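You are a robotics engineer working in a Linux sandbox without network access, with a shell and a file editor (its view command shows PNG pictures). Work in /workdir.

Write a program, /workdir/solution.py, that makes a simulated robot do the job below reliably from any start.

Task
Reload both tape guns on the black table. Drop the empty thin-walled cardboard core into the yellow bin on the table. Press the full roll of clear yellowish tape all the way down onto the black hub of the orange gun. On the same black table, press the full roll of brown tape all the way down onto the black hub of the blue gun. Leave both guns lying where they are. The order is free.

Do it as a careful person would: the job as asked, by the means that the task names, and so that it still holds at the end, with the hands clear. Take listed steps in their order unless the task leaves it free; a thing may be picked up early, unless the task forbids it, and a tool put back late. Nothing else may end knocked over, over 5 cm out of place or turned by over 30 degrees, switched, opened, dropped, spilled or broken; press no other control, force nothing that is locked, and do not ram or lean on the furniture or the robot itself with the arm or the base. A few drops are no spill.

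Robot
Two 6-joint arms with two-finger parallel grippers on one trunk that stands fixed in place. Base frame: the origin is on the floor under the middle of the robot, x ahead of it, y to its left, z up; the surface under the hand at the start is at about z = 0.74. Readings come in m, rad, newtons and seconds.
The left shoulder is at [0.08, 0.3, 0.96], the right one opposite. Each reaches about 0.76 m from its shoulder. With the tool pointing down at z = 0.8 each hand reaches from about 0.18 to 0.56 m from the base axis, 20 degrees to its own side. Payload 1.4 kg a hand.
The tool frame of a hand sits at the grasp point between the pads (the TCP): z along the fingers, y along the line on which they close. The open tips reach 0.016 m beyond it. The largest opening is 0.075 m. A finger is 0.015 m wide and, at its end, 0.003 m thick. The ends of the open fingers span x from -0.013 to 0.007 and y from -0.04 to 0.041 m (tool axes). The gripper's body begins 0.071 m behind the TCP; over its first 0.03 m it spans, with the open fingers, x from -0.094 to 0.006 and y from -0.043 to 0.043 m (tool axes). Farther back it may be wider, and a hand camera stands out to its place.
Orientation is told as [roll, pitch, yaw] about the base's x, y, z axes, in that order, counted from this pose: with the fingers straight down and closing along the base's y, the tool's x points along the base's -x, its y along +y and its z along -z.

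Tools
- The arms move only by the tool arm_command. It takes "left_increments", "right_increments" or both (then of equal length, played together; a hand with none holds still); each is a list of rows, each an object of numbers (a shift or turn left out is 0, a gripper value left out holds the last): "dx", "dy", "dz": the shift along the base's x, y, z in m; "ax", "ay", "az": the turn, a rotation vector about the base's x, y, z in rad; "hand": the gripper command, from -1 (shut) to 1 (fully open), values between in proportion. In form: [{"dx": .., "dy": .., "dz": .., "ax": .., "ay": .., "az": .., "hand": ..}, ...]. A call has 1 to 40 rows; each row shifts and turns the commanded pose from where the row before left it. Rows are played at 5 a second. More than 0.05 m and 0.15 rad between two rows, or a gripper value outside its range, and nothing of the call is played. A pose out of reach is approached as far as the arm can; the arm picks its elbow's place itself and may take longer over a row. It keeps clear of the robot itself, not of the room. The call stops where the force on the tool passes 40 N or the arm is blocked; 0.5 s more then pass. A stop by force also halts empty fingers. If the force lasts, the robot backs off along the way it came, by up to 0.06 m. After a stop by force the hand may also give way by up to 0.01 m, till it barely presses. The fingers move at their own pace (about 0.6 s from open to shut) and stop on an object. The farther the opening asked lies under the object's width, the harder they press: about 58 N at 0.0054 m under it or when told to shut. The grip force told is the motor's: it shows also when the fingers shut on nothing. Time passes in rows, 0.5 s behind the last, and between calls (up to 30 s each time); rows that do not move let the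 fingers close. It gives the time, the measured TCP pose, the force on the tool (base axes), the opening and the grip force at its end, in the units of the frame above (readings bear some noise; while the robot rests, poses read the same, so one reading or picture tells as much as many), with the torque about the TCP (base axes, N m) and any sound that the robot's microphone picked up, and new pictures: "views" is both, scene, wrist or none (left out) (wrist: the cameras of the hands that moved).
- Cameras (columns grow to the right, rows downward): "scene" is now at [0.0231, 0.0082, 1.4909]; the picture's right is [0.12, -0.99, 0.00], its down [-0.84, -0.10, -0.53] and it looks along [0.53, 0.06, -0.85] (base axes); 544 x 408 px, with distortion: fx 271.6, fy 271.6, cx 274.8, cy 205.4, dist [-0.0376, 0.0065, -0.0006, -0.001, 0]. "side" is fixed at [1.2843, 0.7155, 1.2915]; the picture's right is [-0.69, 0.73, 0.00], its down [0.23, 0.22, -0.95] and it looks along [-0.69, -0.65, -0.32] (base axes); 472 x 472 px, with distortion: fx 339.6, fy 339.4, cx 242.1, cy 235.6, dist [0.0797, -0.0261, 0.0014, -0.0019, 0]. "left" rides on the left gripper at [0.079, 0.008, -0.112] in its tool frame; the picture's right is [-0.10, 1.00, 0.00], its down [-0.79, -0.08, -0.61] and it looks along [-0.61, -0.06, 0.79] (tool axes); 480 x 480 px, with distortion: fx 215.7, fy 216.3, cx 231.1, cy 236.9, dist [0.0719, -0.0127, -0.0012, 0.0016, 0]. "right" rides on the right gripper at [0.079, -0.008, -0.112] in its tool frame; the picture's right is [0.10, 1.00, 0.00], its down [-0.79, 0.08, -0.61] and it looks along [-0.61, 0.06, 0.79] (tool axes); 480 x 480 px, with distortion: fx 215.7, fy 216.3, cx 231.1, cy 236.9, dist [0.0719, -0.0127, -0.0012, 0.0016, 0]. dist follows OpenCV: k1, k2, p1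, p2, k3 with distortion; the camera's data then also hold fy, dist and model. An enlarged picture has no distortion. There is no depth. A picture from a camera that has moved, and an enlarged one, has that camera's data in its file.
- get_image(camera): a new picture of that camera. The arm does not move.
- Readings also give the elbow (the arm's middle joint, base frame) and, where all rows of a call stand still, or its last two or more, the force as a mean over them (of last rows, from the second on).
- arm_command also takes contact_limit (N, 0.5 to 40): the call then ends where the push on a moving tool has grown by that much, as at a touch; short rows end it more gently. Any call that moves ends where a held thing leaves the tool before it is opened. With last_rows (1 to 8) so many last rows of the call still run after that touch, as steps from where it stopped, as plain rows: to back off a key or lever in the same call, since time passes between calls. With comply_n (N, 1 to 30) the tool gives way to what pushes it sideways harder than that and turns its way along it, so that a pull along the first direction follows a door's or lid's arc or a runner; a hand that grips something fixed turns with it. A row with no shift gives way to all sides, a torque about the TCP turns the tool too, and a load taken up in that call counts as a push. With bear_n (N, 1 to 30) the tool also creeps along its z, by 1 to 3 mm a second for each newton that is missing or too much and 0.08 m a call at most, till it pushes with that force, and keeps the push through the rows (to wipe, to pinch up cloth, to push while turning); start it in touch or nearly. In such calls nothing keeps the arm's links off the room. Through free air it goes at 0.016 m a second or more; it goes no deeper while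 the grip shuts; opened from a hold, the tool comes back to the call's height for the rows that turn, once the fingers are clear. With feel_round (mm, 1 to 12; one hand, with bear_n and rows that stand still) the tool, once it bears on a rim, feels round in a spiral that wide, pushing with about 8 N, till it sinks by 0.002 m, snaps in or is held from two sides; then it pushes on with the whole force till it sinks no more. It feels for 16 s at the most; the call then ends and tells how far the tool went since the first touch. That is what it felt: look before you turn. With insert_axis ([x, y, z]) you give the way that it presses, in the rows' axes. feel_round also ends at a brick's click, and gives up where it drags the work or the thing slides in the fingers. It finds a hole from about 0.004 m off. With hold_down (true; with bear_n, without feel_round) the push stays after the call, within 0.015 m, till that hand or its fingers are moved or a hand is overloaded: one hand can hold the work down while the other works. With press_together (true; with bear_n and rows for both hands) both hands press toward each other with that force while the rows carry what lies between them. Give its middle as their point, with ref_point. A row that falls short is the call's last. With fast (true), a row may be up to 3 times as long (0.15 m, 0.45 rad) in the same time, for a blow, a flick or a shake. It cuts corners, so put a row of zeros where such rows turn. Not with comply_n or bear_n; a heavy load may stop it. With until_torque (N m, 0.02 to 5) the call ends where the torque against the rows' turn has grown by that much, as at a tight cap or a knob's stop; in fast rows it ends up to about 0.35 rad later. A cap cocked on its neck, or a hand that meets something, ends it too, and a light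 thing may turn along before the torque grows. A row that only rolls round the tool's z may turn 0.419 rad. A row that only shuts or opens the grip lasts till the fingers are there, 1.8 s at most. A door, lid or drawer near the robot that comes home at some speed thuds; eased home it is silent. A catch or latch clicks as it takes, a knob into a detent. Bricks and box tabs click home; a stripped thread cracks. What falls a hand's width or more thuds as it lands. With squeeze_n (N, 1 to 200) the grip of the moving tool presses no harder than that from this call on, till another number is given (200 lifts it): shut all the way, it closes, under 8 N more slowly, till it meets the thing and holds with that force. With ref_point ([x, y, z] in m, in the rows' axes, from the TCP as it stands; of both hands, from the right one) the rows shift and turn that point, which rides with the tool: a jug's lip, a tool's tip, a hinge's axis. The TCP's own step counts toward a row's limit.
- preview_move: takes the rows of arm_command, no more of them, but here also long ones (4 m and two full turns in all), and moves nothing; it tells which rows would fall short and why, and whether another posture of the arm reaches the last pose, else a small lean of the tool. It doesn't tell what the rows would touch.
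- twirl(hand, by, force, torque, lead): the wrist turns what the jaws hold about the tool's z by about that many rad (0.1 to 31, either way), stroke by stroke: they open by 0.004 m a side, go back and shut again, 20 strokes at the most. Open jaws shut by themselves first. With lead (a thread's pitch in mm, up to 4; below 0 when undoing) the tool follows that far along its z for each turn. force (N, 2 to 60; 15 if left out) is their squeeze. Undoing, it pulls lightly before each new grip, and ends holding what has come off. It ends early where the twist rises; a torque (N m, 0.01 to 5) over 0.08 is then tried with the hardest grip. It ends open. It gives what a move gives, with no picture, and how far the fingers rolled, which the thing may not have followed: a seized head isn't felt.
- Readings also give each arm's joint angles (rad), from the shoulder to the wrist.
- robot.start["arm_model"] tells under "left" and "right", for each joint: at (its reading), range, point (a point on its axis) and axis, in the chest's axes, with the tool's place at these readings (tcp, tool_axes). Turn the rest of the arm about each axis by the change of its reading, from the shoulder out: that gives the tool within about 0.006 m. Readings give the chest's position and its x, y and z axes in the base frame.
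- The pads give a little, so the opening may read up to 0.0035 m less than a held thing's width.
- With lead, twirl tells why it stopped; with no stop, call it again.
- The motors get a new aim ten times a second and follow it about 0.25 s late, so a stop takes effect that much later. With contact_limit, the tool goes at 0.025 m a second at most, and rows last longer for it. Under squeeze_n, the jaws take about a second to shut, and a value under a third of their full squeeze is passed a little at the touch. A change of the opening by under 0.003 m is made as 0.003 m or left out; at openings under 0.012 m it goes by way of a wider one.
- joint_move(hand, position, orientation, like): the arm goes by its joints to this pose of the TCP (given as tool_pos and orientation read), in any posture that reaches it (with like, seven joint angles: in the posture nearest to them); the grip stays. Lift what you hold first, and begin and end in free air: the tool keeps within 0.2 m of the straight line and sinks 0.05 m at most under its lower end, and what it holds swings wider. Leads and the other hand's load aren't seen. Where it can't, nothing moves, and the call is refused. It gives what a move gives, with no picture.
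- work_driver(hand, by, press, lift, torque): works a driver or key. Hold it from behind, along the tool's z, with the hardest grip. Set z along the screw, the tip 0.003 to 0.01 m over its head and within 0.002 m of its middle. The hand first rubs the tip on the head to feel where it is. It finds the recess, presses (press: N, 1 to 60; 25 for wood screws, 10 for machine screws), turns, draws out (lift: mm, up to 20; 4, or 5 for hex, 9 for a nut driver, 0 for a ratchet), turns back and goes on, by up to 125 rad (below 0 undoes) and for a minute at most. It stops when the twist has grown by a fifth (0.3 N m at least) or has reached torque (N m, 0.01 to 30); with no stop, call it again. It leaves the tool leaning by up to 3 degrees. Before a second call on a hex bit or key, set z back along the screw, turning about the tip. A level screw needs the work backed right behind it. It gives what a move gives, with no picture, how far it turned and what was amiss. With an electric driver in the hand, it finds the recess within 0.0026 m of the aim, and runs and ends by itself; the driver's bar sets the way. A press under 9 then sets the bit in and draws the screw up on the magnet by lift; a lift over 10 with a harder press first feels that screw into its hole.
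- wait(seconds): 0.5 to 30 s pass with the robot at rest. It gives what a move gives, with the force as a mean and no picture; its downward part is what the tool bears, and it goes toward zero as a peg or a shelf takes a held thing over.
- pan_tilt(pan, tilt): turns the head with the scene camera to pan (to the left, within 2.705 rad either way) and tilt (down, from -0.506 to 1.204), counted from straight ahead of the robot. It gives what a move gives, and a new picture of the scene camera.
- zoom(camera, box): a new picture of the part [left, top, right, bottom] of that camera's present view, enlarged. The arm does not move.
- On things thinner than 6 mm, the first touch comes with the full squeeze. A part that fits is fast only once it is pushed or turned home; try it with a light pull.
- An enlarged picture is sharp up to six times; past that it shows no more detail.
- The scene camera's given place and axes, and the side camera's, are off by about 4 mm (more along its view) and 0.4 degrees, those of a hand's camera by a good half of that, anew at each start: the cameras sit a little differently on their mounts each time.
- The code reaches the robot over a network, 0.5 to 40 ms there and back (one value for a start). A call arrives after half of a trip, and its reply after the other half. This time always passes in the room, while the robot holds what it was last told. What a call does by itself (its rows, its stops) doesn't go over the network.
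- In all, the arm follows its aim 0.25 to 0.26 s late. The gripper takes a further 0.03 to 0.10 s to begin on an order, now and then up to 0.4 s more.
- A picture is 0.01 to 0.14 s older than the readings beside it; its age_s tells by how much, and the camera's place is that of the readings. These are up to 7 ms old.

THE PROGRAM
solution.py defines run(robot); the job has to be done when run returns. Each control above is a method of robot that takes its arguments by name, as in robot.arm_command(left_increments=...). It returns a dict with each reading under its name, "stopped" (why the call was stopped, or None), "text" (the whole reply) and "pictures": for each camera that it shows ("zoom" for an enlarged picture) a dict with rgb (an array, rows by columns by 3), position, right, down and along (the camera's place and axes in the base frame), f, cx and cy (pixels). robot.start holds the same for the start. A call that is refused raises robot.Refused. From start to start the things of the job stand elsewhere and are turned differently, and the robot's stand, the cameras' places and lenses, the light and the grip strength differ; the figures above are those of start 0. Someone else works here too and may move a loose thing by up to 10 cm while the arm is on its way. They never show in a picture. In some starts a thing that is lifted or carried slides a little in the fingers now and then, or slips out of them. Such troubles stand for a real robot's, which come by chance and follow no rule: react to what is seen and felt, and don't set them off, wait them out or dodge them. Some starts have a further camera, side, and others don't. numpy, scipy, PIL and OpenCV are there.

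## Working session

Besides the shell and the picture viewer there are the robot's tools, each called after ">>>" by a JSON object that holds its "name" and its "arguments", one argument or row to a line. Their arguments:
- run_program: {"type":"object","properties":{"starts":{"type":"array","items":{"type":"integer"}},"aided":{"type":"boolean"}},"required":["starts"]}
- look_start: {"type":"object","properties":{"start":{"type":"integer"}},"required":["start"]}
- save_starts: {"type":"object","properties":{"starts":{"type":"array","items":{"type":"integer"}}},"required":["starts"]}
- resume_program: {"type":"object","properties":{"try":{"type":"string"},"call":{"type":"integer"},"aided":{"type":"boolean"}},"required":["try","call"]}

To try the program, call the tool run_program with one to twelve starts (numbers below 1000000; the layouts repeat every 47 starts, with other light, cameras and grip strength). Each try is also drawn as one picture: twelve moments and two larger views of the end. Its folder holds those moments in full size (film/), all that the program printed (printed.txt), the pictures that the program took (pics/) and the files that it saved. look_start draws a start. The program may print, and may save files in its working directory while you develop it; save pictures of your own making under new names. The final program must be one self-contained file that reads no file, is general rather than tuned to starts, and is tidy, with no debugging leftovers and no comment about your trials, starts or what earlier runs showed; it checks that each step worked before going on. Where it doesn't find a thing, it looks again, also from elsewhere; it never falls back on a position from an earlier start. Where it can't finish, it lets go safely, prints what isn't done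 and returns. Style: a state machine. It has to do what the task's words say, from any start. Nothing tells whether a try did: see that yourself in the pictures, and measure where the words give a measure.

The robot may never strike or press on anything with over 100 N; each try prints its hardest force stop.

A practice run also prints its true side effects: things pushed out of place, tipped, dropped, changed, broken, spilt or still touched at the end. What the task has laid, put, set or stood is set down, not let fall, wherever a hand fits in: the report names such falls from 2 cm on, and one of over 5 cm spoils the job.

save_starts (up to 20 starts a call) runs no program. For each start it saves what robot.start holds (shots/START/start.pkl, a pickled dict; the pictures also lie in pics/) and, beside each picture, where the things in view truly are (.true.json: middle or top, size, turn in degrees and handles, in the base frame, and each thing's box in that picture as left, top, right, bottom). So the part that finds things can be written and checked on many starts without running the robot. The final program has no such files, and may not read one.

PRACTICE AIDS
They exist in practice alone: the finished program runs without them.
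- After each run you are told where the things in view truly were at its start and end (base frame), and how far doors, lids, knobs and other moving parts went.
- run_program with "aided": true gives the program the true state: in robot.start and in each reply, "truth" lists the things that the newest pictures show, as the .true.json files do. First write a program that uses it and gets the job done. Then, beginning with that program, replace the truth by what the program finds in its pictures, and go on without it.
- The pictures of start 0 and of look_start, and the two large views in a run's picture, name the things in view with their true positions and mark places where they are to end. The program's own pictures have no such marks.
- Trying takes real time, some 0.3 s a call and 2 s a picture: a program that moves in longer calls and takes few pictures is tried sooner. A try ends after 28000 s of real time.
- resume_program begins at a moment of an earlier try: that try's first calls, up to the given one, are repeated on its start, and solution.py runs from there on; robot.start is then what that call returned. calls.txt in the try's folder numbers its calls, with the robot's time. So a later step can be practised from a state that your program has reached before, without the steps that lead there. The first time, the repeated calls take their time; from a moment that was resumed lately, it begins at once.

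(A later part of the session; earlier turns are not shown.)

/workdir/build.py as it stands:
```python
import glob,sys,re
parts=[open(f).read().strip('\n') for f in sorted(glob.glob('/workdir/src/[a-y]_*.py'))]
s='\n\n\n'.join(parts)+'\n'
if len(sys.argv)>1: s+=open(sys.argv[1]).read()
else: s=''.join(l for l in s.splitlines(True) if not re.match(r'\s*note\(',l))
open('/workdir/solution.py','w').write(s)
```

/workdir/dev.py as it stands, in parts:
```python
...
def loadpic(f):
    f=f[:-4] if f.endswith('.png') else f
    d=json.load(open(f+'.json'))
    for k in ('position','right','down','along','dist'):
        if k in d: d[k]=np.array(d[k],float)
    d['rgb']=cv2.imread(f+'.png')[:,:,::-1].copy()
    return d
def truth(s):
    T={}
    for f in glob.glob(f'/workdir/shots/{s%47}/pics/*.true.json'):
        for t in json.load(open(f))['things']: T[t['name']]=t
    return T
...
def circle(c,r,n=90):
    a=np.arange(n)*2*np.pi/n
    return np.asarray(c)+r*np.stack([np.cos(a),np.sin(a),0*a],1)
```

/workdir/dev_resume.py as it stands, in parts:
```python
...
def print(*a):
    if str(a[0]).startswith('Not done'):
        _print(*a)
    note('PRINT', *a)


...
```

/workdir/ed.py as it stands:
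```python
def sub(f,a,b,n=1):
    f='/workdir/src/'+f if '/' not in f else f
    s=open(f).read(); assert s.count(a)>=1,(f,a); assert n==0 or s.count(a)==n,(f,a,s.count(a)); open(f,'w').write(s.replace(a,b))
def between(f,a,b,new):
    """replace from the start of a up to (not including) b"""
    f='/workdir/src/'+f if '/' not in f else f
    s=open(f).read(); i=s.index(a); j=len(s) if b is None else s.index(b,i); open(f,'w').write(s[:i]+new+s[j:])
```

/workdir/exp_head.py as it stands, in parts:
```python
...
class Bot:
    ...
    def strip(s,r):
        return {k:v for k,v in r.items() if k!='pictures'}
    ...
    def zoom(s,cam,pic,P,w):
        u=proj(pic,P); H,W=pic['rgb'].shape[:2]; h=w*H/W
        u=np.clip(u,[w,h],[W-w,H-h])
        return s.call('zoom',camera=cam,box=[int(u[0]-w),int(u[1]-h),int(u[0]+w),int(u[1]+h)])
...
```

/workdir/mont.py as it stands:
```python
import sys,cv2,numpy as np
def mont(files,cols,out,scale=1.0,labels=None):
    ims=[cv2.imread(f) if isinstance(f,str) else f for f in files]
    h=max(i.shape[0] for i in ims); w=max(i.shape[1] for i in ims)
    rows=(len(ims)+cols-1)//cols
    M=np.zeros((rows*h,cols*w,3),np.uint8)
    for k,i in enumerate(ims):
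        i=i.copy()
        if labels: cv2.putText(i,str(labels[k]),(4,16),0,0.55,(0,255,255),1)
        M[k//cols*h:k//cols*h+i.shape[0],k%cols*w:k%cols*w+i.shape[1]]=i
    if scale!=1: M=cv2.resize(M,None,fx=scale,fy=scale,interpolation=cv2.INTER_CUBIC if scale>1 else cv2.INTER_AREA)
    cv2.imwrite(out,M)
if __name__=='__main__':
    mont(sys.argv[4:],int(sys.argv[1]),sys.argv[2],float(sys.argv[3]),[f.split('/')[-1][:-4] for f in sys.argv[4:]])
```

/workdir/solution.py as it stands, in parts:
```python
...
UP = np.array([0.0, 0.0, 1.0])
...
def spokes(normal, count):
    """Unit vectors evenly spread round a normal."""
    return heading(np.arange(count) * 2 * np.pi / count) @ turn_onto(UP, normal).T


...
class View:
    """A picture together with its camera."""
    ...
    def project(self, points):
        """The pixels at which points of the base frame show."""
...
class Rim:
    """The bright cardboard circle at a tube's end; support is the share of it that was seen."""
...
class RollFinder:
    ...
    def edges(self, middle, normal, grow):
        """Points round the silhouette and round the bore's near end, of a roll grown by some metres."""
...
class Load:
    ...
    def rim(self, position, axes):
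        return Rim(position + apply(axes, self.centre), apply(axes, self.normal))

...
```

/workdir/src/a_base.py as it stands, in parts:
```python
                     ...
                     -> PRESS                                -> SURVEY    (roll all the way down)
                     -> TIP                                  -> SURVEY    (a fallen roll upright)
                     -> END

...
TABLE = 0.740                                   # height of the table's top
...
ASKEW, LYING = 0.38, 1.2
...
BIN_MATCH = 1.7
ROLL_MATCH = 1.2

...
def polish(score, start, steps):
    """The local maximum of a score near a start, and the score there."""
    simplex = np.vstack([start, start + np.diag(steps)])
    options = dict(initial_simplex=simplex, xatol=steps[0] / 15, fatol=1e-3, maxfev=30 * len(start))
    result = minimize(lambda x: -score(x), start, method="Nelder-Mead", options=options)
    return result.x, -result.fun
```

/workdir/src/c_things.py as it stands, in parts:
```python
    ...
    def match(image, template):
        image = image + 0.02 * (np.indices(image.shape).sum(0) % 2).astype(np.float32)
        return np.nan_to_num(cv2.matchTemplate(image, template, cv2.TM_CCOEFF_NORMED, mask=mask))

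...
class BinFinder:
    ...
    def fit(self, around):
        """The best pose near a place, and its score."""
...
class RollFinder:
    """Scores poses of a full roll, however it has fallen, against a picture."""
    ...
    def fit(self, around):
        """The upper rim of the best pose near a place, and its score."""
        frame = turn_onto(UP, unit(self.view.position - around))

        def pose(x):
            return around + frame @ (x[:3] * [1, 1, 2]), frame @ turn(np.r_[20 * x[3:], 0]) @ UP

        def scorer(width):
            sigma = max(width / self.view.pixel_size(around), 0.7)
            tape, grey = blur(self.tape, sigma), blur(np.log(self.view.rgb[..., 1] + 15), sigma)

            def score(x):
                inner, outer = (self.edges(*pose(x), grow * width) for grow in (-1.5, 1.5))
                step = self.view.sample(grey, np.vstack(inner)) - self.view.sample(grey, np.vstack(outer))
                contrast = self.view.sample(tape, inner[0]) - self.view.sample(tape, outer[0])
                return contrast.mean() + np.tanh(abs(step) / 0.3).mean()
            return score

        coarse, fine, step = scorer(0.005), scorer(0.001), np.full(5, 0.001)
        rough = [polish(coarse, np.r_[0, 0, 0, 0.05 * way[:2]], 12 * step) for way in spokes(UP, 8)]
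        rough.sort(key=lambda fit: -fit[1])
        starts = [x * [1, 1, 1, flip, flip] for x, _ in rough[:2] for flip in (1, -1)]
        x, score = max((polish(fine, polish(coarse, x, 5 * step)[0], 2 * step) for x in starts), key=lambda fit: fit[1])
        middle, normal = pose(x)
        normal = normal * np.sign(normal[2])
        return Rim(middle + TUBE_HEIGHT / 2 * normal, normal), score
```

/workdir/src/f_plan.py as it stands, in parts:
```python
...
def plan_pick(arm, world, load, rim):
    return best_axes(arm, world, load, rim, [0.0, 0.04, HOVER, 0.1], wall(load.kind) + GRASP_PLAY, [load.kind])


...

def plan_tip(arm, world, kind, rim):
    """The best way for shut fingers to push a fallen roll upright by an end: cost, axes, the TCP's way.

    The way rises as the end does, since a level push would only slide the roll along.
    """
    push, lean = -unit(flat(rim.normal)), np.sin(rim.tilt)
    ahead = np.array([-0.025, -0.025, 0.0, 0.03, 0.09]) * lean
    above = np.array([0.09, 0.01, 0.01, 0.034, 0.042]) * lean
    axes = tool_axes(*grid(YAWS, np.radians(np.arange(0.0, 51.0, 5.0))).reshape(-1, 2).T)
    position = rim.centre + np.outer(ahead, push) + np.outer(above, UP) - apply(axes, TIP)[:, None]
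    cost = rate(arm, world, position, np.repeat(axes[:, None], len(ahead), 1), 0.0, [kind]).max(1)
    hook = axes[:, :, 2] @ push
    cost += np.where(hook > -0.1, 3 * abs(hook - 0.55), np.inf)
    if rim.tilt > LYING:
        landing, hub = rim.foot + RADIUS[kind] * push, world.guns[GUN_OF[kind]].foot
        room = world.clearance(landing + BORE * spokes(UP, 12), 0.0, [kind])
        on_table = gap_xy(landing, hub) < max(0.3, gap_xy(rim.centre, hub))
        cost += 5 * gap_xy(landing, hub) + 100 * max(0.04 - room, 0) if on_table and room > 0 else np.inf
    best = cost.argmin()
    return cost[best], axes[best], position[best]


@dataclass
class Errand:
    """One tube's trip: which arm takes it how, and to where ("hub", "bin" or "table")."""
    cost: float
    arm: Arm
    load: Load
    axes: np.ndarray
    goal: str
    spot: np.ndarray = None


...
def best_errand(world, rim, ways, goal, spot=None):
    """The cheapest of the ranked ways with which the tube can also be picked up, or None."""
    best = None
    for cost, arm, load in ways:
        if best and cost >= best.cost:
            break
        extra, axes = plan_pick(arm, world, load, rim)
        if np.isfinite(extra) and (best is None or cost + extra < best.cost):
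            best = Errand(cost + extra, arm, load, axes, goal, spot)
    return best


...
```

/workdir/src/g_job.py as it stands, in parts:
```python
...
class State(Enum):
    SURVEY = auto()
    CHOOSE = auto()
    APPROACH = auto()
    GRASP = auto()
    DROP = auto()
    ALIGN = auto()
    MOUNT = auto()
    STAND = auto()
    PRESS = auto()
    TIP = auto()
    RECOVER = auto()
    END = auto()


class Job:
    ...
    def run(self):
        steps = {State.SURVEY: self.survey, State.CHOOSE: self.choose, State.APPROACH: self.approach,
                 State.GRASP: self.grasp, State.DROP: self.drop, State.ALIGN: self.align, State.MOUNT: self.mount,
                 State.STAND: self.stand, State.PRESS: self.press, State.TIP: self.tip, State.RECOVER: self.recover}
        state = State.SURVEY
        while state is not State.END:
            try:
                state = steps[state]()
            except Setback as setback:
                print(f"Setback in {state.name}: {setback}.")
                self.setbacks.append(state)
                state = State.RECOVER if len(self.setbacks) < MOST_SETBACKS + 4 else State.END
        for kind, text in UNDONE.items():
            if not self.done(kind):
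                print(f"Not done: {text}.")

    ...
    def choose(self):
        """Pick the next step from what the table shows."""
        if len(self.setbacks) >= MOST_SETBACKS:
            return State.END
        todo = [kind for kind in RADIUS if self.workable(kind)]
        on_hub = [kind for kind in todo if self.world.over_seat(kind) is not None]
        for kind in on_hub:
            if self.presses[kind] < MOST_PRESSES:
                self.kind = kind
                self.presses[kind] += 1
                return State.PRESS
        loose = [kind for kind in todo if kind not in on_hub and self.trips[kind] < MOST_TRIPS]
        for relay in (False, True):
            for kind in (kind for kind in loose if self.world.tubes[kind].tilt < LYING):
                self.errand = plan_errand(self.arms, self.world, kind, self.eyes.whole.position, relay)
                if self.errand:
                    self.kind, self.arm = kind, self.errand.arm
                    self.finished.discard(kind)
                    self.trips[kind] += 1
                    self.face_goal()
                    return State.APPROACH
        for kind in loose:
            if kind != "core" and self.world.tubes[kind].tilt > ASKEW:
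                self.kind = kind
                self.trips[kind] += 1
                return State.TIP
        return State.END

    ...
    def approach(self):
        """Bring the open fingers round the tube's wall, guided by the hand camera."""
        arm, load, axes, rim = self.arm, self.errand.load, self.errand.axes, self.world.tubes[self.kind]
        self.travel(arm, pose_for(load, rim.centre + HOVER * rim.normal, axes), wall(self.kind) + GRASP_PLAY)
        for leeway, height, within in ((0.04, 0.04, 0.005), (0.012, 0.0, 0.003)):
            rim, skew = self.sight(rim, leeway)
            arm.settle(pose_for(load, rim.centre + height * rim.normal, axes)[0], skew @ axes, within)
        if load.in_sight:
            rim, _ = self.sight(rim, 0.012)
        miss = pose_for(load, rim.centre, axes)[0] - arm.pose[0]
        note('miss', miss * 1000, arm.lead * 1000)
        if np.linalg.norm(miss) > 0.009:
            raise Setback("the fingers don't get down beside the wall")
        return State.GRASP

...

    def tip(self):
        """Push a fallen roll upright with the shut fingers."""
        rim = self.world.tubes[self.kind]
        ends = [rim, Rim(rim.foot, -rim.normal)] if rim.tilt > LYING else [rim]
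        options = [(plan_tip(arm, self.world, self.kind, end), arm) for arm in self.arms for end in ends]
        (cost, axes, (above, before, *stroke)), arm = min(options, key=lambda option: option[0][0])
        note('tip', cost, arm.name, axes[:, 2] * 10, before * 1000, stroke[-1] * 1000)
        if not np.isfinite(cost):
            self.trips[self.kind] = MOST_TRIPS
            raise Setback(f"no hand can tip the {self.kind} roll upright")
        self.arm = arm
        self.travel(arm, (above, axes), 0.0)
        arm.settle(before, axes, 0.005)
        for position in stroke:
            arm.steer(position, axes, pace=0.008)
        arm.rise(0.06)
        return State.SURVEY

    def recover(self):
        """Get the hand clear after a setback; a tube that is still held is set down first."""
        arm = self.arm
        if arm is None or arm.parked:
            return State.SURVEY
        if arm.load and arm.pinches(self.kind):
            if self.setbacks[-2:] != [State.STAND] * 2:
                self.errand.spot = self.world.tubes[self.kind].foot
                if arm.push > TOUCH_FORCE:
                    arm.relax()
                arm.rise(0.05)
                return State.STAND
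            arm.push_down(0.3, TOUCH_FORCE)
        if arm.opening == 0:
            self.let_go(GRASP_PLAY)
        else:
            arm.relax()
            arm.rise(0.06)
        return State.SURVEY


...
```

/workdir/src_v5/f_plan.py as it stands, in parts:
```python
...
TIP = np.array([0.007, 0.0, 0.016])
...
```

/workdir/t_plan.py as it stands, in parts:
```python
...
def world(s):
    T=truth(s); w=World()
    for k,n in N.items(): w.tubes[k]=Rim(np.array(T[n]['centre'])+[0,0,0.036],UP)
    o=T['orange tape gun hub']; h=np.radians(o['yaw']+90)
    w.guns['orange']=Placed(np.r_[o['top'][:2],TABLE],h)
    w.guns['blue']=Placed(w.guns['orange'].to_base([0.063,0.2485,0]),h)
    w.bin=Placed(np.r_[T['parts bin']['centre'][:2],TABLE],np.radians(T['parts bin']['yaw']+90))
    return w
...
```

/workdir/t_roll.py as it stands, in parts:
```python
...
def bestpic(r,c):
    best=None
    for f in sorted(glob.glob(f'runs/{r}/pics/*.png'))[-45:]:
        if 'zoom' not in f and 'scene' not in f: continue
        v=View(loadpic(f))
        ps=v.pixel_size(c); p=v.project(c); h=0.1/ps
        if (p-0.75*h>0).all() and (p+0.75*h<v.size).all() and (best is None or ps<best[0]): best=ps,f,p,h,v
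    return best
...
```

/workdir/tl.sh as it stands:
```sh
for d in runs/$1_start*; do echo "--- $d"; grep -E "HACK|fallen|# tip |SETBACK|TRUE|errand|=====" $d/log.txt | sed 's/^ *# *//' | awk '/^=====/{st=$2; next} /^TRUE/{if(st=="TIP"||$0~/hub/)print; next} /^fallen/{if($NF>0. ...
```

```bash
cd /workdir && cat > /tmp/e.py <<'E'
import sys; sys.path.insert(0,'/workdir')
from ed import sub, between
sub('a_base.py','''                     -> TIP                                  -> SURVEY    (a fallen roll upright)
''','')
between('f_plan.py','def plan_tip','@dataclass\nclass Errand','')
sub('g_job.py','    TIP = auto()\n','')
sub('g_job.py',' State.TIP: self.tip,','')
between('g_job.py','    def tip(self):','    def recover(self):','')
sub('g_job.py','for kind in (kind for kind in loose if self.world.tubes[kind].tilt < LYING):','for kind in loose:')
between('g_job.py','''        for kind in loose:
            if kind != "core" and''','''        return State.END

    def face_goal''','')
sub('g_job.py','self.errand.axes, self.world.tubes[self.kind]\n','self.errand.axes, self.errand.rim\n')
sub('f_plan.py','''which arm takes it how, and to where''','''which arm takes it how by which rim, and to where''')
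sub('f_plan.py','''    load: Load
    axes: np.ndarray
''','''    load: Load
    rim: Rim
    axes: np.ndarray
''')
sub('f_plan.py','''        extra, axes = plan_pick(arm, world, load, rim)
        if np.isfinite(extra) and (best is None or cost + extra < best.cost):
            best = Errand(cost + extra, arm, load, axes, goal, spot)
''','''        for end in [rim, Rim(rim.foot, -rim.normal)] if rim.tilt > LYING else [rim]:
            extra, axes = plan_pick(arm, world, load, end)
            if np.isfinite(extra) and (best is None or cost + extra < best.cost):
                best = Errand(cost + extra, arm, load, end, axes, goal, spot)
''')
sub('c_things.py','''        x, score = max((polish(fine, polish(coarse, x, 5 * step)[0], 2 * step) for x in starts), key=lambda fit: fit[1])
''','''        x, score = max((polish(fine, polish(fine, x, 4 * step)[0], 2 * step) for x in starts), key=lambda fit: fit[1])
''')
E
python3 /tmp/e.py && python3 build.py dev_resume.py && cat > t_roll2.py <<'E'
from solution import *
from builtins import print
from dev import loadpic
import glob,re,sys,json
from multiprocessing import Pool
np.set_printoptions(precision=0,suppress=True,linewidth=200)
jobs=[]
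for d in glob.glob('runs/02[789]_*'):
    pics=sorted(glob.glob(d+'/pics/*zoom.png')); truth={}; z=-1
    L=[l.strip()[2:].strip() for l in open(d+'/log.txt')]
    nz=sum(bool(re.match(r'\d+ zoom',l)) for l in L); pics=pics[len(pics)-nz:]
    for l in L:
        if re.match(r'\d+ zoom',l): z+=1
        if l.startswith('TRUE'):
            for p in l[5:].split(' | '):
                m=re.match(r'(clear|brown) (\[.*\]) t(\d+)',p)
                if m: truth[m[1]]=(np.array(eval(m[2])),int(m[3]))
        m=re.match(r'fallen (\w+) \[(.*?)\]',l)
        if m: jobs.append((pics[z],m[1],np.array(m[2].split(),float)/1000,*truth[m[1]]))
def one(j):
    f,k,g,c,t=j; rim,s=RollFinder(View(loadpic(f)),k).fit(g); m=(rim.centre+rim.foot)/2
    return f,k,np.linalg.norm(g-c)<0.06,(m-c)*1000,np.degrees(rim.tilt),t,s,m[2]-TABLE
with Pool(8) as p: R=p.map(one,jobs)
pos=[r for r in R if r[2]]; neg=[r for r in R if not r[2]]
print(len(pos),len(neg)); np.set_printoptions(precision=2)
print('pos score',np.quantile([r[6] for r in pos],[0,.05,.5,1]),'err',np.quantile([np.linalg.norm(r[3]) for r in pos],[.5,.9,1]))
for r in pos:
    if abs(r[4]-min(r[5],180-r[5]))>5 or r[6]<1.2: print(r)
print('neg',np.sort([r[6] for r in neg])[-8:]); print([(r[0],r[1],round(r[6],2),round(r[7],2)) for r in neg if r[6]>1.0][:8])
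E
OMP_NUM_THREADS=1 python3 t_roll2.py
```

```text
68 238
pos score [0.96 1.28 1.4  1.76] err [ 6.86 11.3  66.42]
('runs/027_start13/pics/309_zoom.png', 'brown', np.True_, array([-3.84,  1.63,  0.21]), np.float64(89.68714906788684), 90, np.float64(1.1375089883804321), np.float64(0.05821463764090895))
('runs/029_start0/pics/264_zoom.png', 'clear', np.True_, array([ 3.63, -1.13,  1.22]), np.float64(49.05718812248023), 90, np.float64(1.2846143245697021), np.float64(0.059217284055220754))
('runs/029_start0/pics/315_zoom.png', 'clear', np.True_, array([ 3.48, -1.17,  1.44]), np.float64(49.04212464600438), 90, np.float64(1.2816011905670166), np.float64(0.059435320671214376))
('runs/029_start0/pics/365_zoom.png', 'clear', np.True_, array([ 4.35, -1.29,  0.45]), np.float64(48.9265264136888), 90, np.float64(1.2817736864089966), np.float64(0.05844807526851348))
('runs/029_start0/pics/415_zoom.png', 'clear', np.True_, array([ 4.13, -1.34,  0.79]), np.float64(48.827836502303015), 90, np.float64(1.2810840606689453), np.float64(0.05879488337620398))
('runs/029_start0/pics/465_zoom.png', 'clear', np.True_, array([ 3.75, -1.19,  1.11]), np.float64(48.86391342478792), 90, np.float64(1.2795931100845337), np.float64(0.059107972242846474))
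('runs/029_start0/pics/515_zoom.png', 'clear', np.True_, array([ 3.45, -1.16,  1.5 ]), np.float64(49.20714173748858), 90, np.float64(1.281569242477417), np.float64(0.05950457754322169))
('runs/029_start0/pics/606_zoom.png', 'clear', np.True_, array([ 3.17, -0.99,  1.91]), np.float64(49.06182291447844), 90, np.float64(1.283599615097046), np.float64(0.05991493716646468))
('runs/029_start0/pics/656_zoom.png', 'clear', np.True_, array([ 4.11, -1.33,  0.68]), np.float64(48.974237908117516), 90, np.float64(1.2797768115997314), np.float64(0.058675710230875255))
('runs/029_start0/pics/755_zoom.png', 'clear', np.True_, array([ 3.84, -1.23,  1.11]), np.float64(48.91948978405904), 90, np.float64(1.2766716480255127), np.float64(0.05911015216262716))
('runs/029_start0/pics/805_zoom.png', 'clear', np.True_, array([ 4.05, -1.34,  0.83]), np.float64(48.84096789507019), 90, np.float64(1.2771961688995361), np.float64(0.05883262330348582))
('runs/029_start0/pics/860_zoom.png', 'brown', np.True_, array([-30.77, -38.86,  44.21]), np.float64(78.27737227964391), 90, np.float64(0.9557207822799683), np.float64(0.10021124403002823))
('runs/029_start0/pics/899_zoom.png', 'clear', np.True_, array([ 3.56, -1.15,  1.28]), np.float64(49.1823772393352), 90, np.float64(1.2781835794448853), np.float64(0.05928116801007377))
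neg [0.9  0.91 0.91 0.91 0.94 0.96 0.98 1.06]
[('runs/027_start21/pics/318_zoom.png', 'clear', np.float64(1.06), np.float64(0.18))]
```

```bash
cd /workdir && cat > /tmp/d.py <<'E'
import sys; sys.path.insert(0,'/workdir')
from solution import *
import solution as S
from builtins import print
from dev import loadpic
from mont import mont
np.set_printoptions(precision=2,suppress=True,linewidth=200)
pol=S.polish
def p2(score,start,steps):
    r=pol(score,start,steps); print('  ',np.r_[start[:3]*1000,np.degrees(start[3:]*20)],'->',np.r_[r[0][:3]*1000,np.degrees(r[0][3:]*20)],round(r[1],2)); return r
S.polish=p2
ims=[]
for f,k,g in (('runs/029_start0/pics/264_zoom.png','clear',[.51,-.215,.8]),('runs/029_start0/pics/860_zoom.png','brown',[.625,.545,.8])):
    v=View(loadpic(f)); F=RollFinder(v,k); rim,s=F.fit(np.array(g)); S.polish=pol
    im=np.ascontiguousarray(v.rgb[...,::-1]).astype(np.uint8)
    for q in v.project(np.vstack(F.edges((rim.centre+rim.foot)/2,rim.normal,0))): cv2.circle(im,tuple(np.round(q).astype(int)),2,(0,255,0),-1)
    ims.append(im)
mont(ims,2,'v/odd4.png',0.7)
E
python3 /tmp/d.py
```

```text
   [ 0.   0.   0.  57.3  0. ] -> [-10.54   6.2   17.43  59.05  15.8 ] 1.64
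   [ 0.    0.    0.   40.51 40.51] -> [-10.58   6.35  19.18  59.98  15.46] 1.64
   [ 0.   0.   0.   0.  57.3] -> [-9.01  8.01  5.23 -0.87 56.65] 1.6
   [  0.     0.     0.   -40.51  40.51] -> [-10.53  12.32  11.89 -39.95  47.96] 1.49
   [  0.    0.    0.  -57.3   0. ] -> [-12.48  12.18   8.75 -59.97 -11.13] 1.73
   [  0.     0.     0.   -40.51 -40.51] -> [-12.3   11.86   8.   -59.73 -10.74] 1.73
   [  0.    0.    0.   -0.  -57.3] -> [-14.96   9.27   6.53   3.05 -55.54] 1.55
   [  0.     0.     0.    40.51 -40.51] -> [-13.07   7.3   -4.54  21.32 -45.93] 1.52
   [-12.3   11.86   8.   -59.73 -10.74] -> [-12.72  12.16  10.09 -58.91 -14.3 ] 1.26
   [-12.72  12.16  10.09 -58.91 -14.3 ] -> [-12.78  12.37  10.75 -58.71 -14.66] 1.26
   [-12.3   11.86   8.    59.73  10.74] -> [-10.85   5.8    7.34  65.41  16.45] 1.27
   [-10.85   5.8    7.34  65.41  16.45] -> [-11.     5.83   4.2   64.79  15.86] 1.28
   [-12.48  12.18   8.75 -59.97 -11.13] -> [-12.79  12.44  10.36 -58.56 -14.77] 1.26
   [-12.79  12.44  10.36 -58.56 -14.77] -> [-12.81  12.43  10.5  -58.58 -14.66] 1.26
   [-12.48  12.18   8.75  59.97  11.13] -> [-11.13   5.84   8.72  66.1   16.49] 1.26
   [-11.13   5.84   8.72  66.1   16.49] -> [-11.01   5.82   4.23  64.78  15.85] 1.28
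```

View /workdir/v/odd4.png

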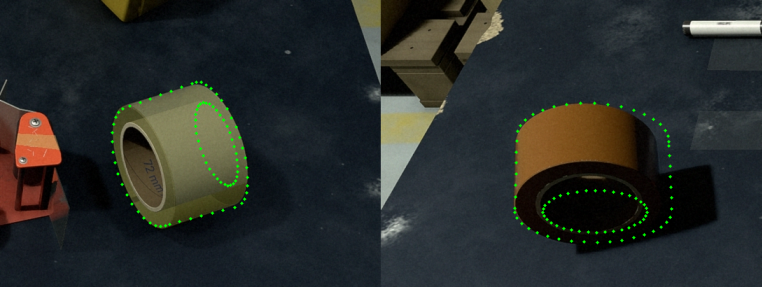

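```bash
cd /workdir && cat > /tmp/e.py <<'E'
import sys; sys.path.insert(0,'/workdir')
from ed import sub, between
between('c_things.py','        coarse, fine, step = scorer(0.005)','        middle, normal = pose(x)\n        normal = normal * np.sign(normal[2])','''        starts = [np.r_[0, 0, 0, 0.05 * way[:2]] for way in spokes(UP, 8)]
        for width in (0.005, 0.0025, 0.001):
            rating = scorer(width)
            fits = sorted((polish(rating, x, np.full(5, 2.4 * width)) for x in starts), key=lambda fit: -fit[1])
            starts = [x * [1, 1, 1, mirror, mirror] for x, _ in fits[:3] for mirror in (1, -1)]
        x, score = fits[0]
''')
E
python3 /tmp/e.py && python3 build.py dev_resume.py && time OMP_NUM_THREADS=1 python3 t_roll2.py | cut -c1-200
cat > /tmp/d.py <<'E'
import sys; sys.path.insert(0,'/workdir')
from t_roll import items,bestpic
from solution import *
from builtins import print
np.set_printoptions(precision=0,suppress=True,linewidth=200)
rng=np.random.default_rng(1)
for r,c,k in items:
    c=np.array(c); v=bestpic(r,c)[-1]; o=[]
    for i in range(3):
        rim,s=RollFinder(v,k).fit(c+rng.normal(0,0.012,3)); o.append('%s t%.0f s%.2f'%(((rim.centre+rim.foot)/2-c)*1000,np.degrees(rim.tilt),s))
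    print(r,k,*o,sep=' | ')
E
python3 /tmp/d.py
```

```text
68 238
pos score [1.12 1.3  1.49 1.76] err [ 6.57 10.96 31.86]
('runs/027_start13/pics/309_zoom.png', 'brown', np.True_, array([-3.6 ,  0.53,  1.53]), np.float64(87.88306700830688), 90, np.float64(1.1182488203048706), np.float64(0.05952855898689391))
neg [0.98 0.98 0.98 0.99 0.99 0.99 0.99 1.06]
[('runs/027_start21/pics/318_zoom.png', 'clear', np.float64(1.06), np.float64(0.21))]
026_start2 | brown | [ 11.   7. -26.] t48 s1.41 | [ 10.   6. -26.] t48 s1.40 | [ 11.   6. -26.] t48 s1.41
026_start6 | brown | [-6. -4. -2.] t35 s1.67 | [-6. -4. -2.] t35 s1.68 | [-6. -4. -2.] t35 s1.68
026_start108 | brown | [ 0. -4.  3.] t36 s1.59 | [-0. -4.  3.] t36 s1.59 | [ 0. -4.  3.] t36 s1.58
026_start13 | clear | [-2. -3. -3.] t35 s1.49 | [-2. -3. -3.] t35 s1.49 | [-2. -3. -3.] t35 s1.49
026_start108 | clear | [-5. -3.  6.] t90 s1.50 | [-4. -3.  6.] t90 s1.50 | [-4. -3.  6.] t90 s1.50
026_start105 | brown | [ 5.  9. -3.] t90 s1.40 | [ 5.  9. -3.] t90 s1.39 | [ 5.  9. -3.] t90 s1.39
025_start9129 | clear | [-1.  1.  4.] t89 s1.21 | [-1.  1.  4.] t89 s1.21 | [-1.  1.  4.] t89 s1.21
025_start58 | brown | [ 6.  8. -7.] t12 s1.66 | [ 6.  8. -7.] t12 s1.67 | [ 6.  8. -7.] t12 s1.67
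real	4m18.407s
user	8m27.617s
sys	0m2.073s
```

```bash
cd /workdir && sed -i 's/^ROLL_MATCH = 1.2/ROLL_MATCH = 1.1/' src/a_base.py && python3 build.py dev_resume.py && python3 -c "import solution"
```

```text
(no output)
```

>>> {"name": "resume_program", "arguments": {
  "try": "027_start0",
  "call": 147,
  "aided": true
}}

```text
start 0: the program ran to its end; ended at 415 s after 238 calls; force stops 0; side effects: none; picture: runs/030_start0/film.png
truly, at the start (base frame, m): empty tape core middle [0.326, -0.071, 0.776], turned 119.0 degrees; parts bin middle [0.828, -0.247, 0.802], turned 33.0 degrees; clear tape roll middle [0.357, -0.237, 0.776], turned -28.0 degrees; orange tape gun hub top [0.447, 0.022, 0.746], turned -90.0 degrees; brown tape stock roll middle [0.294, 0.394, 0.776], turned 152.0 degrees; blue tape gun hub top [0.51, 0.27, 0.747], turned -90.0 degrees; blue gun brake knob middle [0.51, 0.27, 0.823], turned to 0.0 degrees (shut 0.0, open 180.0); blue gun hub middle [0.51, 0.27, 0.777], turned to -0.1 degrees (shut 0.0, open 360.0); blue gun hub spring middle [0.528, 0.301, 0.778], slid to -0.0 (shut 0.0, open 0.004); blue gun wiper middle [0.509, 0.152, 0.782], turned to -0.0 degrees (shut -20.0, open 50.0); orange gun wiper middle [0.446, -0.096, 0.782], turned to 0.0 degrees (shut -20.0, open 50.0); blue gun roller middle [0.574, 0.172, 0.782], turned to 1.9 degrees (shut 0.0, open 360.0); blue gun tape guide middle [0.601, 0.19, 0.786], turned to -0.2 degrees (shut 0.0, open 38.0); blue tape gun middle [0.6, 0.232, 0.782], turned -90.0 degrees; orange gun roller middle [0.511, -0.076, 0.782], turned to -0.0 degrees (shut 0.0, open 360.0); orange gun hub spring middle [0.465, 0.053, 0.778], slid to -0.0 (shut 0.0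, open 0.004)
truly, at the end (base frame, m): empty tape core middle [0.847, -0.314, 0.78], turned 131.0 degrees; parts bin middle [0.828, -0.247, 0.802], turned 33.0 degrees; clear tape roll middle [0.447, 0.023, 0.782], turned 88.0 degrees; orange tape gun hub top [0.447, 0.023, 0.746], turned -91.0 degrees; brown tape stock roll middle [0.508, 0.269, 0.782], turned 134.0 degrees; blue tape gun hub top [0.508, 0.269, 0.746], turned -89.0 degrees
truly, parts that move: blue gun brake knob turns from 0 (shut) to 180 (open) degrees: 0 at the start, 0 to 0 on the way, 0 at the end; blue gun hub turns from 0 (shut) to 360 (open) degrees: -0.1 at the start, -1.4 to -0 on the way, -1.1 at the end; blue gun hub spring slides from 0 (shut) to 4 (open) mm: -0 at the start, -0 to 2.5 on the way, 1.2 at the end; blue gun wiper turns from -20 (shut) to 50 (open) degrees: -0 at the start, -0 to -0 on the way, 0 at the end; orange gun wiper turns from -20 (shut) to 50 (open) degrees: 0 at the start, 0 to 0 on the way, 0 at the end; blue gun roller turns from 0 (shut) to 360 (open) degrees: 1.9 at the start, 1.8 to 1.9 on the way, 1.8 at the end; blue gun tape guide turns from 0 (shut) to 38 (open) degrees: -0.2 at the start, -0.2 to -0.2 on the way, -0.2 at the end; orange gun roller turns from 0 (shut) to 360 (open) degrees: -0 at the start, -0 to -0 on the way, -0 at the end
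```

```bash
cd /workdir && sh tl.sh 030 | grep -v "hub \[" | head -50
```

```text
--- runs/030_start0
fallen clear [ 510. -315.  800.] [ 503.7 -301.7  795.7] 89.988 1.734
fallen brown [385. 390. 800.] [375.  380.4 795.5] 89.707 1.323
errand clear right pitch 50 side 1 yaw -91 cost 2.633 hub None
fallen brown [385. 390. 800.] [375.3 380.7 795.3] 89.729 1.353
fallen brown [385. 390. 800.] [374.7 379.8 796.2] 89.811 1.346
errand brown left pitch 35 side 1 yaw 157 cost 3.248 hub None
```

```bash
cd /workdir && python3 build.py dev_perch.py && python3 -c "import solution"
```

```text
(no output)
```

>>> {"name": "run_program", "arguments": {
  "starts": [2,6,13,108],
  "aided": true
}}

```text
start 2: the program ran to its end; ended at 230 s after 206 calls; force stops 0; side effects: none; picture: runs/031_start2/film.png
truly, at the start (base frame, m): empty tape core middle [0.285, -0.122, 0.776], turned -115.0 degrees; parts bin middle [0.804, -0.381, 0.802], turned 108.0 degrees; clear tape roll middle [0.541, -0.312, 0.776], turned -131.0 degrees; orange tape gun hub top [0.447, -0.078, 0.746], turned -90.0 degrees; brown tape stock roll middle [0.391, 0.465, 0.776], turned 111.0 degrees; blue tape gun hub top [0.51, 0.17, 0.747], turned -90.0 degrees; orange gun wiper middle [0.446, -0.196, 0.782], turned to 0.0 degrees (shut -20.0, open 50.0); first clear tape length middle [0.512, -0.362, 0.776], turned to -0.0 degrees (shut 0.0, open 140.0); blue gun brake knob middle [0.51, 0.17, 0.823], turned to 0.0 degrees (shut 0.0, open 180.0); orange gun roller middle [0.511, -0.176, 0.782], turned to -0.0 degrees (shut 0.0, open 360.0); blue gun hub spring middle [0.528, 0.201, 0.778], slid to -0.0 (shut 0.0, open 0.004); blue gun hub middle [0.51, 0.17, 0.777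], turned to -0.1 degrees (shut 0.0, open 360.0); orange gun tape guide middle [0.538, -0.158, 0.786], turned to -0.2 degrees (shut 0.0, open 38.0); orange gun brake knob middle [0.447, -0.078, 0.823], turned to 0.0 degrees (shut 0.0, open 180.0); orange gun hub middle [0.447, -0.079, 0.777], turned to -0.0 degrees (shut 0.0, open 360.0); orange gun hub spring middle [0.465, -0.047, 0.778], slid to -0.0 (shut 0.0, open 0.004)
truly, at the end (base frame, m): empty tape core middle [0.829, -0.401, 0.78], turned -115.0 degrees; parts bin middle [0.804, -0.381, 0.802], turned 107.0 degrees; clear tape roll middle [0.449, -0.079, 0.782], turned -168.0 degrees; orange tape gun hub top [0.448, -0.079, 0.746], turned -89.0 degrees; brown tape stock roll middle [0.511, 0.169, 0.782], turned 77.0 degrees; blue tape gun hub top [0.511, 0.168, 0.746], turned -89.0 degrees
truly, parts that move: orange gun wiper turns from -20 (shut) to 50 (open) degrees: 0 at the start, -0.1 to 0 on the way, -0 at the end; first clear tape length turns from 0 (shut) to 140 (open) degrees: -0 at the start, -0.1 to -0 on the way, -0 at the end; blue gun brake knob turns from 0 (shut) to 180 (open) degrees: 0 at the start, 0 to 0 on the way, 0 at the end; orange gun roller turns from 0 (shut) to 360 (open) degrees: -0 at the start, -0 to -0 on the way, -0 at the end; blue gun hub spring slides from 0 (shut) to 4 (open) mm: -0 at the start, -0 to 1.3 on the way, 1.2 at the end; blue gun hub turns from 0 (shut) to 360 (open) degrees: -0.1 at the start, -0.1 to 2.6 on the way, 0.6 at the end; orange gun tape guide turns from 0 (shut) to 38 (open) degrees: -0.2 at the start, -0.2 to -0.2 on the way, -0.2 at the end; orange gun brake knob turns from 0 (shut) to 180 (open) degrees: 0 at the start, 0 to 0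 on the way, 0 at the end

start 6: the program ran to its end; ended at 198 s after 166 calls; force stops 0; side effects: none; picture: runs/031_start6/film.png
truly, at the start (base frame, m): empty tape core middle [0.368, -0.288, 0.776], turned -113.0 degrees; parts bin middle [0.769, -0.384, 0.802], turned 102.0 degrees; clear tape roll middle [0.524, -0.491, 0.776], turned 168.0 degrees; orange tape gun hub top [0.497, -0.128, 0.746], turned -90.0 degrees; brown tape stock roll middle [0.338, 0.238, 0.776], turned -115.0 degrees; blue tape gun hub top [0.56, 0.12, 0.747], turned -90.0 degrees; orange gun wiper middle [0.496, -0.246, 0.782], turned to 0.0 degrees (shut -20.0, open 50.0); orange gun roller middle [0.561, -0.226, 0.782], turned to -0.0 degrees (shut 0.0, open 360.0); orange gun brake knob middle [0.497, -0.128, 0.823], turned to 0.0 degrees (shut 0.0, open 180.0); orange gun hub middle [0.497, -0.129, 0.777], turned to -0.0 degrees (shut 0.0, open 360.0); first clear tape length middle [0.467, -0.489, 0.776], turned to -0.0 degrees (shut 0.0, open 140.0); orange gun tape guide middle [0.588, -0.208, 0.786], turned to -0.2 degrees (shut 0.0, open 38.0); second clear tape length middle [0.47, -0.511, 0.776], turned to -0.0 degrees (shut 0.0, open 140.0); blue gun brake knob middle [0.56, 0.12, 0.823], turned to 0.0 degrees (shut 0.0, open 180.0); orange gun hub spring middle [0.515, -0.097, 0.778], slid to -0.0 (shut 0.0, open 0.004); blue gun hub spring middle [0.578, 0.151, 0.778], slid to -0.0 (shut 0.0, open 0.004)
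truly, at the end (base frame, m): empty tape core middle [0.778, -0.385, 0.78], turned -123.0 degrees; parts bin middle [0.769, -0.384, 0.802], turned 102.0 degrees; clear tape roll middle [0.499, -0.137, 0.782], turned 179.0 degrees; orange tape gun hub top [0.498, -0.138, 0.746], turned -86.0 degrees; brown tape stock roll middle [0.56, 0.12, 0.782], turned -95.0 degrees
truly, parts that move: orange gun wiper turns from -20 (shut) to 50 (open) degrees: 0 at the start, 0 to 0 on the way, -0 at the end; orange gun roller turns from 0 (shut) to 360 (open) degrees: -0 at the start, -0 to 0.1 on the way, 0.1 at the end; orange gun brake knob turns from 0 (shut) to 180 (open) degrees: 0 at the start, 0 to 0 on the way, 0 at the end; orange gun hub turns from 0 (shut) to 360 (open) degrees: -0 at the start, -5.3 to -0 on the way, -5.3 at the end; first clear tape length turns from 0 (shut) to 140 (open) degrees: -0 at the start, -0.1 to -0 on the way, -0 at the end; orange gun tape guide turns from 0 (shut) to 38 (open) degrees: -0.2 at the start, -0.2 to -0.2 on the way, -0.2 at the end; second clear tape length turns from 0 (shut) to 140 (open) degrees: -0 at the start, -0.1 to -0 on the way, 0 at the end; blue gun brake knob turns from 0 (shut) to 180 (open) degrees: 0 at the start, 0 to 0 on the way, 0 at the end

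start 13: the program ran to its end; ended at 337 s after 281 calls; force stops 0; side effects: none; picture: runs/031_start13/film.png
truly, at the start (base frame, m): empty tape core middle [0.346, -0.118, 0.776], turned -82.0 degrees; parts bin middle [0.812, -0.329, 0.802], turned -129.0 degrees; clear tape roll middle [0.548, -0.307, 0.776], turned -81.0 degrees; orange tape gun hub top [0.497, -0.028, 0.746], turned -90.0 degrees; brown tape stock roll middle [0.339, 0.322, 0.776], turned -165.0 degrees; blue tape gun hub top [0.56, 0.22, 0.747], turned -90.0 degrees; blue gun brake knob middle [0.56, 0.22, 0.823], turned to 0.0 degrees (shut 0.0, open 180.0); blue gun hub middle [0.56, 0.22, 0.777], turned to -0.1 degrees (shut 0.0, open 360.0); orange gun wiper middle [0.496, -0.146, 0.782], turned to 0.0 degrees (shut -20.0, open 50.0); blue gun hub spring middle [0.578, 0.251, 0.778], slid to -0.0 (shut 0.0, open 0.004); orange gun roller middle [0.561, -0.126, 0.782], turned to -0.0 degrees (shut 0.0, open 360.0); blue gun wiper middle [0.559, 0.102, 0.782], turned to -0.0 degrees (shut -20.0, open 50.0); orange gun tape guide middle [0.588, -0.108, 0.786], turned to -0.2 degrees (shut 0.0, open 38.0); orange gun brake knob middle [0.497, -0.028, 0.823], turned to 0.0 degrees (shut 0.0, open 180.0); blue gun roller middle [0.624, 0.122, 0.782], turned to 1.9 degrees (shut 0.0, open 360.0); blue tape gun middle [0.65, 0.182, 0.782], turned -90.0 degrees
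truly, at the end (base frame, m): empty tape core middle [0.829, -0.309, 0.78], turned -111.0 degrees; parts bin middle [0.812, -0.329, 0.802], turned -129.0 degrees; clear tape roll middle [0.497, -0.029, 0.782], turned -73.0 degrees; orange tape gun hub top [0.497, -0.03, 0.746], turned -89.0 degrees; brown tape stock roll middle [0.55, 0.213, 0.782], turned -156.0 degrees
truly, parts that move: blue gun brake knob turns from 0 (shut) to 180 (open) degrees: 0 at the start, 0 to 0 on the way, 0 at the end; blue gun hub turns from 0 (shut) to 360 (open) degrees: -0.1 at the start, -10.8 to -0.1 on the way, -10.8 at the end; orange gun wiper turns from -20 (shut) to 50 (open) degrees: 0 at the start, 0 to 0 on the way, 0 at the end; blue gun hub spring slides from 0 (shut) to 4 (open) mm: -0 at the start, -0 to 4 on the way, 1.6 at the end; orange gun roller turns from 0 (shut) to 360 (open) degrees: -0 at the start, -0 to 0.1 on the way, 0.1 at the end; blue gun wiper turns from -20 (shut) to 50 (open) degrees: -0 at the start, -0.1 to -0 on the way, 0 at the end; orange gun tape guide turns from 0 (shut) to 38 (open) degrees: -0.2 at the start, -0.2 to -0.2 on the way, -0.2 at the end; orange gun brake knob turns from 0 (shut) to 180 (open) degrees: 0 at the start, 0 to 0 on the way, 0 at the end

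start 108: the program ran to its end; ended at 398 s after 368 calls; force stops 0; side effects: none; picture: runs/031_start108/film.png
truly, at the start (base frame, m): empty tape core middle [0.223, -0.12, 0.776], turned 60.0 degrees; parts bin middle [0.588, -0.674, 0.802], turned -68.0 degrees; clear tape roll middle [0.234, -0.517, 0.776], turned 79.0 degrees; orange tape gun hub top [0.473, -0.23, 0.746], turned -135.0 degrees; brown tape stock roll middle [0.639, 0.024, 0.776], turned -10.0 degrees; blue tape gun hub top [0.693, -0.099, 0.747], turned -135.0 degrees; orange gun wiper middle [0.389, -0.313, 0.782], turned to 0.0 degrees (shut -20.0, open 50.0); orange gun brake knob middle [0.473, -0.23, 0.823], turned to 0.0 degrees (shut 0.0, open 180.0); orange gun roller middle [0.449, -0.344, 0.782], turned to -0.0 degrees (shut 0.0, open 360.0); orange gun tape guide middle [0.481, -0.351, 0.786], turned to -0.2 degrees (shut 0.0, open 38.0); orange gun hub middle [0.472, -0.23, 0.777], turned to -0.0 degrees (shut 0.0, open 360.0); orange gun hub spring middle [0.507, -0.221, 0.778], slid to -0.0 (shut 0.0, open 0.004); orange tape gun middle [0.51, -0.32, 0.782], turned -135.0 degrees; blue gun wiper middle [0.608, -0.182, 0.782], turned to -0.0 degrees (shut -20.0, open 50.0); blue gun roller middle [0.669, -0.214, 0.782], turned to 1.9 degrees (shut 0.0, open 360.0); blue gun tape guide middle [0.701, -0.22, 0.786], turned to -0.2 degrees (shut 0.0, open 38.0)
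truly, at the end (base frame, m): empty tape core middle [0.58, -0.697, 0.78], turned -46.0 degrees; parts bin middle [0.588, -0.674, 0.802], turned -69.0 degrees; clear tape roll middle [0.469, -0.231, 0.782], turned 89.0 degrees; orange tape gun hub top [0.469, -0.231, 0.746], turned -133.0 degrees; brown tape stock roll middle [0.693, -0.099, 0.782], turned 6.0 degrees; orange gun wiper middle [0.387, -0.317, 0.782], turned to 0.0 degrees (shut -20.0, open 50.0)
truly, parts that move: orange gun wiper turns from -20 (shut) to 50 (open) degrees: 0 at the start, -0.1 to 0 on the way, 0 at the end; orange gun brake knob turns from 0 (shut) to 180 (open) degrees: 0 at the start, 0 to 0 on the way, 0 at the end; orange gun roller turns from 0 (shut) to 360 (open) degrees: -0 at the start, -0 to 0.1 on the way, 0.1 at the end; orange gun tape guide turns from 0 (shut) to 38 (open) degrees: -0.2 at the start, -0.2 to -0.2 on the way, -0.2 at the end; orange gun hub turns from 0 (shut) to 360 (open) degrees: -0 at the start, -8.1 to -0 on the way, -8 at the end; orange gun hub spring slides from 0 (shut) to 4 (open) mm: -0 at the start, -0 to 2.5 on the way, 2.2 at the end; blue gun wiper turns from -20 (shut) to 50 (open) degrees: -0 at the start, -0.1 to -0 on the way, -0 at the end; blue gun roller turns from 0 (shut) to 360 (open) degrees: 1.9 at the start, 1.9 to 1.9 on the way, 1.9 at the end
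```

```bash
cd /workdir && sh tl.sh 031 | grep -v "^TRUE" | head -70
```

```text
--- runs/031_start108
errand core right pitch 40 side 1 yaw 80 cost 2.161 bin None
errand clear right pitch 20 side -1 yaw -60 cost 0.527 hub None
HACK drop clear [-9.1  5.  19.2]
fallen clear [ 445. -190.  800.] [ 444.8 -216.   839.5] 34.232 1.542
errand brown right pitch 60 side 1 yaw -10 cost 4.465 hub None
HACK drop brown [-7.5  8.8 19.5]
fallen clear [ 445. -195.  800.] [ 449.  -230.2  839.8] 59.074 1.234
fallen clear [ 445. -190.  800.] [ 444.5 -216.   839.3] 33.683 1.545
errand clear right pitch 25 side -1 yaw -2 cost 0.624 table [ 0.5 -0.4  0.8]
errand clear right pitch 25 side -1 yaw -20 cost 0.578 hub None
--- runs/031_start13
errand core right pitch 40 side 1 yaw 30 cost 3.007 bin None
errand clear right pitch 25 side 1 yaw -10 cost 1.1 hub None
SETBACK the right arm stopped: stopped in row 5 (right hand): the held thing left the tool; the commanded pose is now the measured one
errand clear right pitch 25 side 1 yaw -10 cost 1.071 hub None
HACK drop clear [-1.5  4.1 21.6]
errand brown left pitch 25 side -1 yaw -10 cost 0.396 hub None
HACK drop brown [-7.1 -5.3 20.7]
errand brown left pitch 25 side -1 yaw -1 cost 0.41 hub None
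SETBACK the roll jams on top of the hub
--- runs/031_start2
errand core right pitch 35 side 1 yaw 50 cost 2.768 bin None
errand clear right pitch 25 side 1 yaw -10 cost 0.432 hub None
HACK drop clear [  0.8 -10.4   3.5]
fallen clear [430. -70. 800.] [443.8 -87.8 828.8] 21.079 1.849
errand brown left pitch 25 side -1 yaw 30 cost 0.19 hub None
HACK drop brown [ 4.5 -6.1  6.2]
--- runs/031_start6
errand core right pitch 35 side 1 yaw 0 cost 2.165 bin None
errand clear right pitch 25 side 1 yaw -30 cost 0.415 hub None
HACK drop clear [ 3.3 -4.   4.7]
errand brown left pitch 30 side -1 yaw -20 cost 0.633 hub None
HACK drop brown [-2.3 -8.1  3. ]
```

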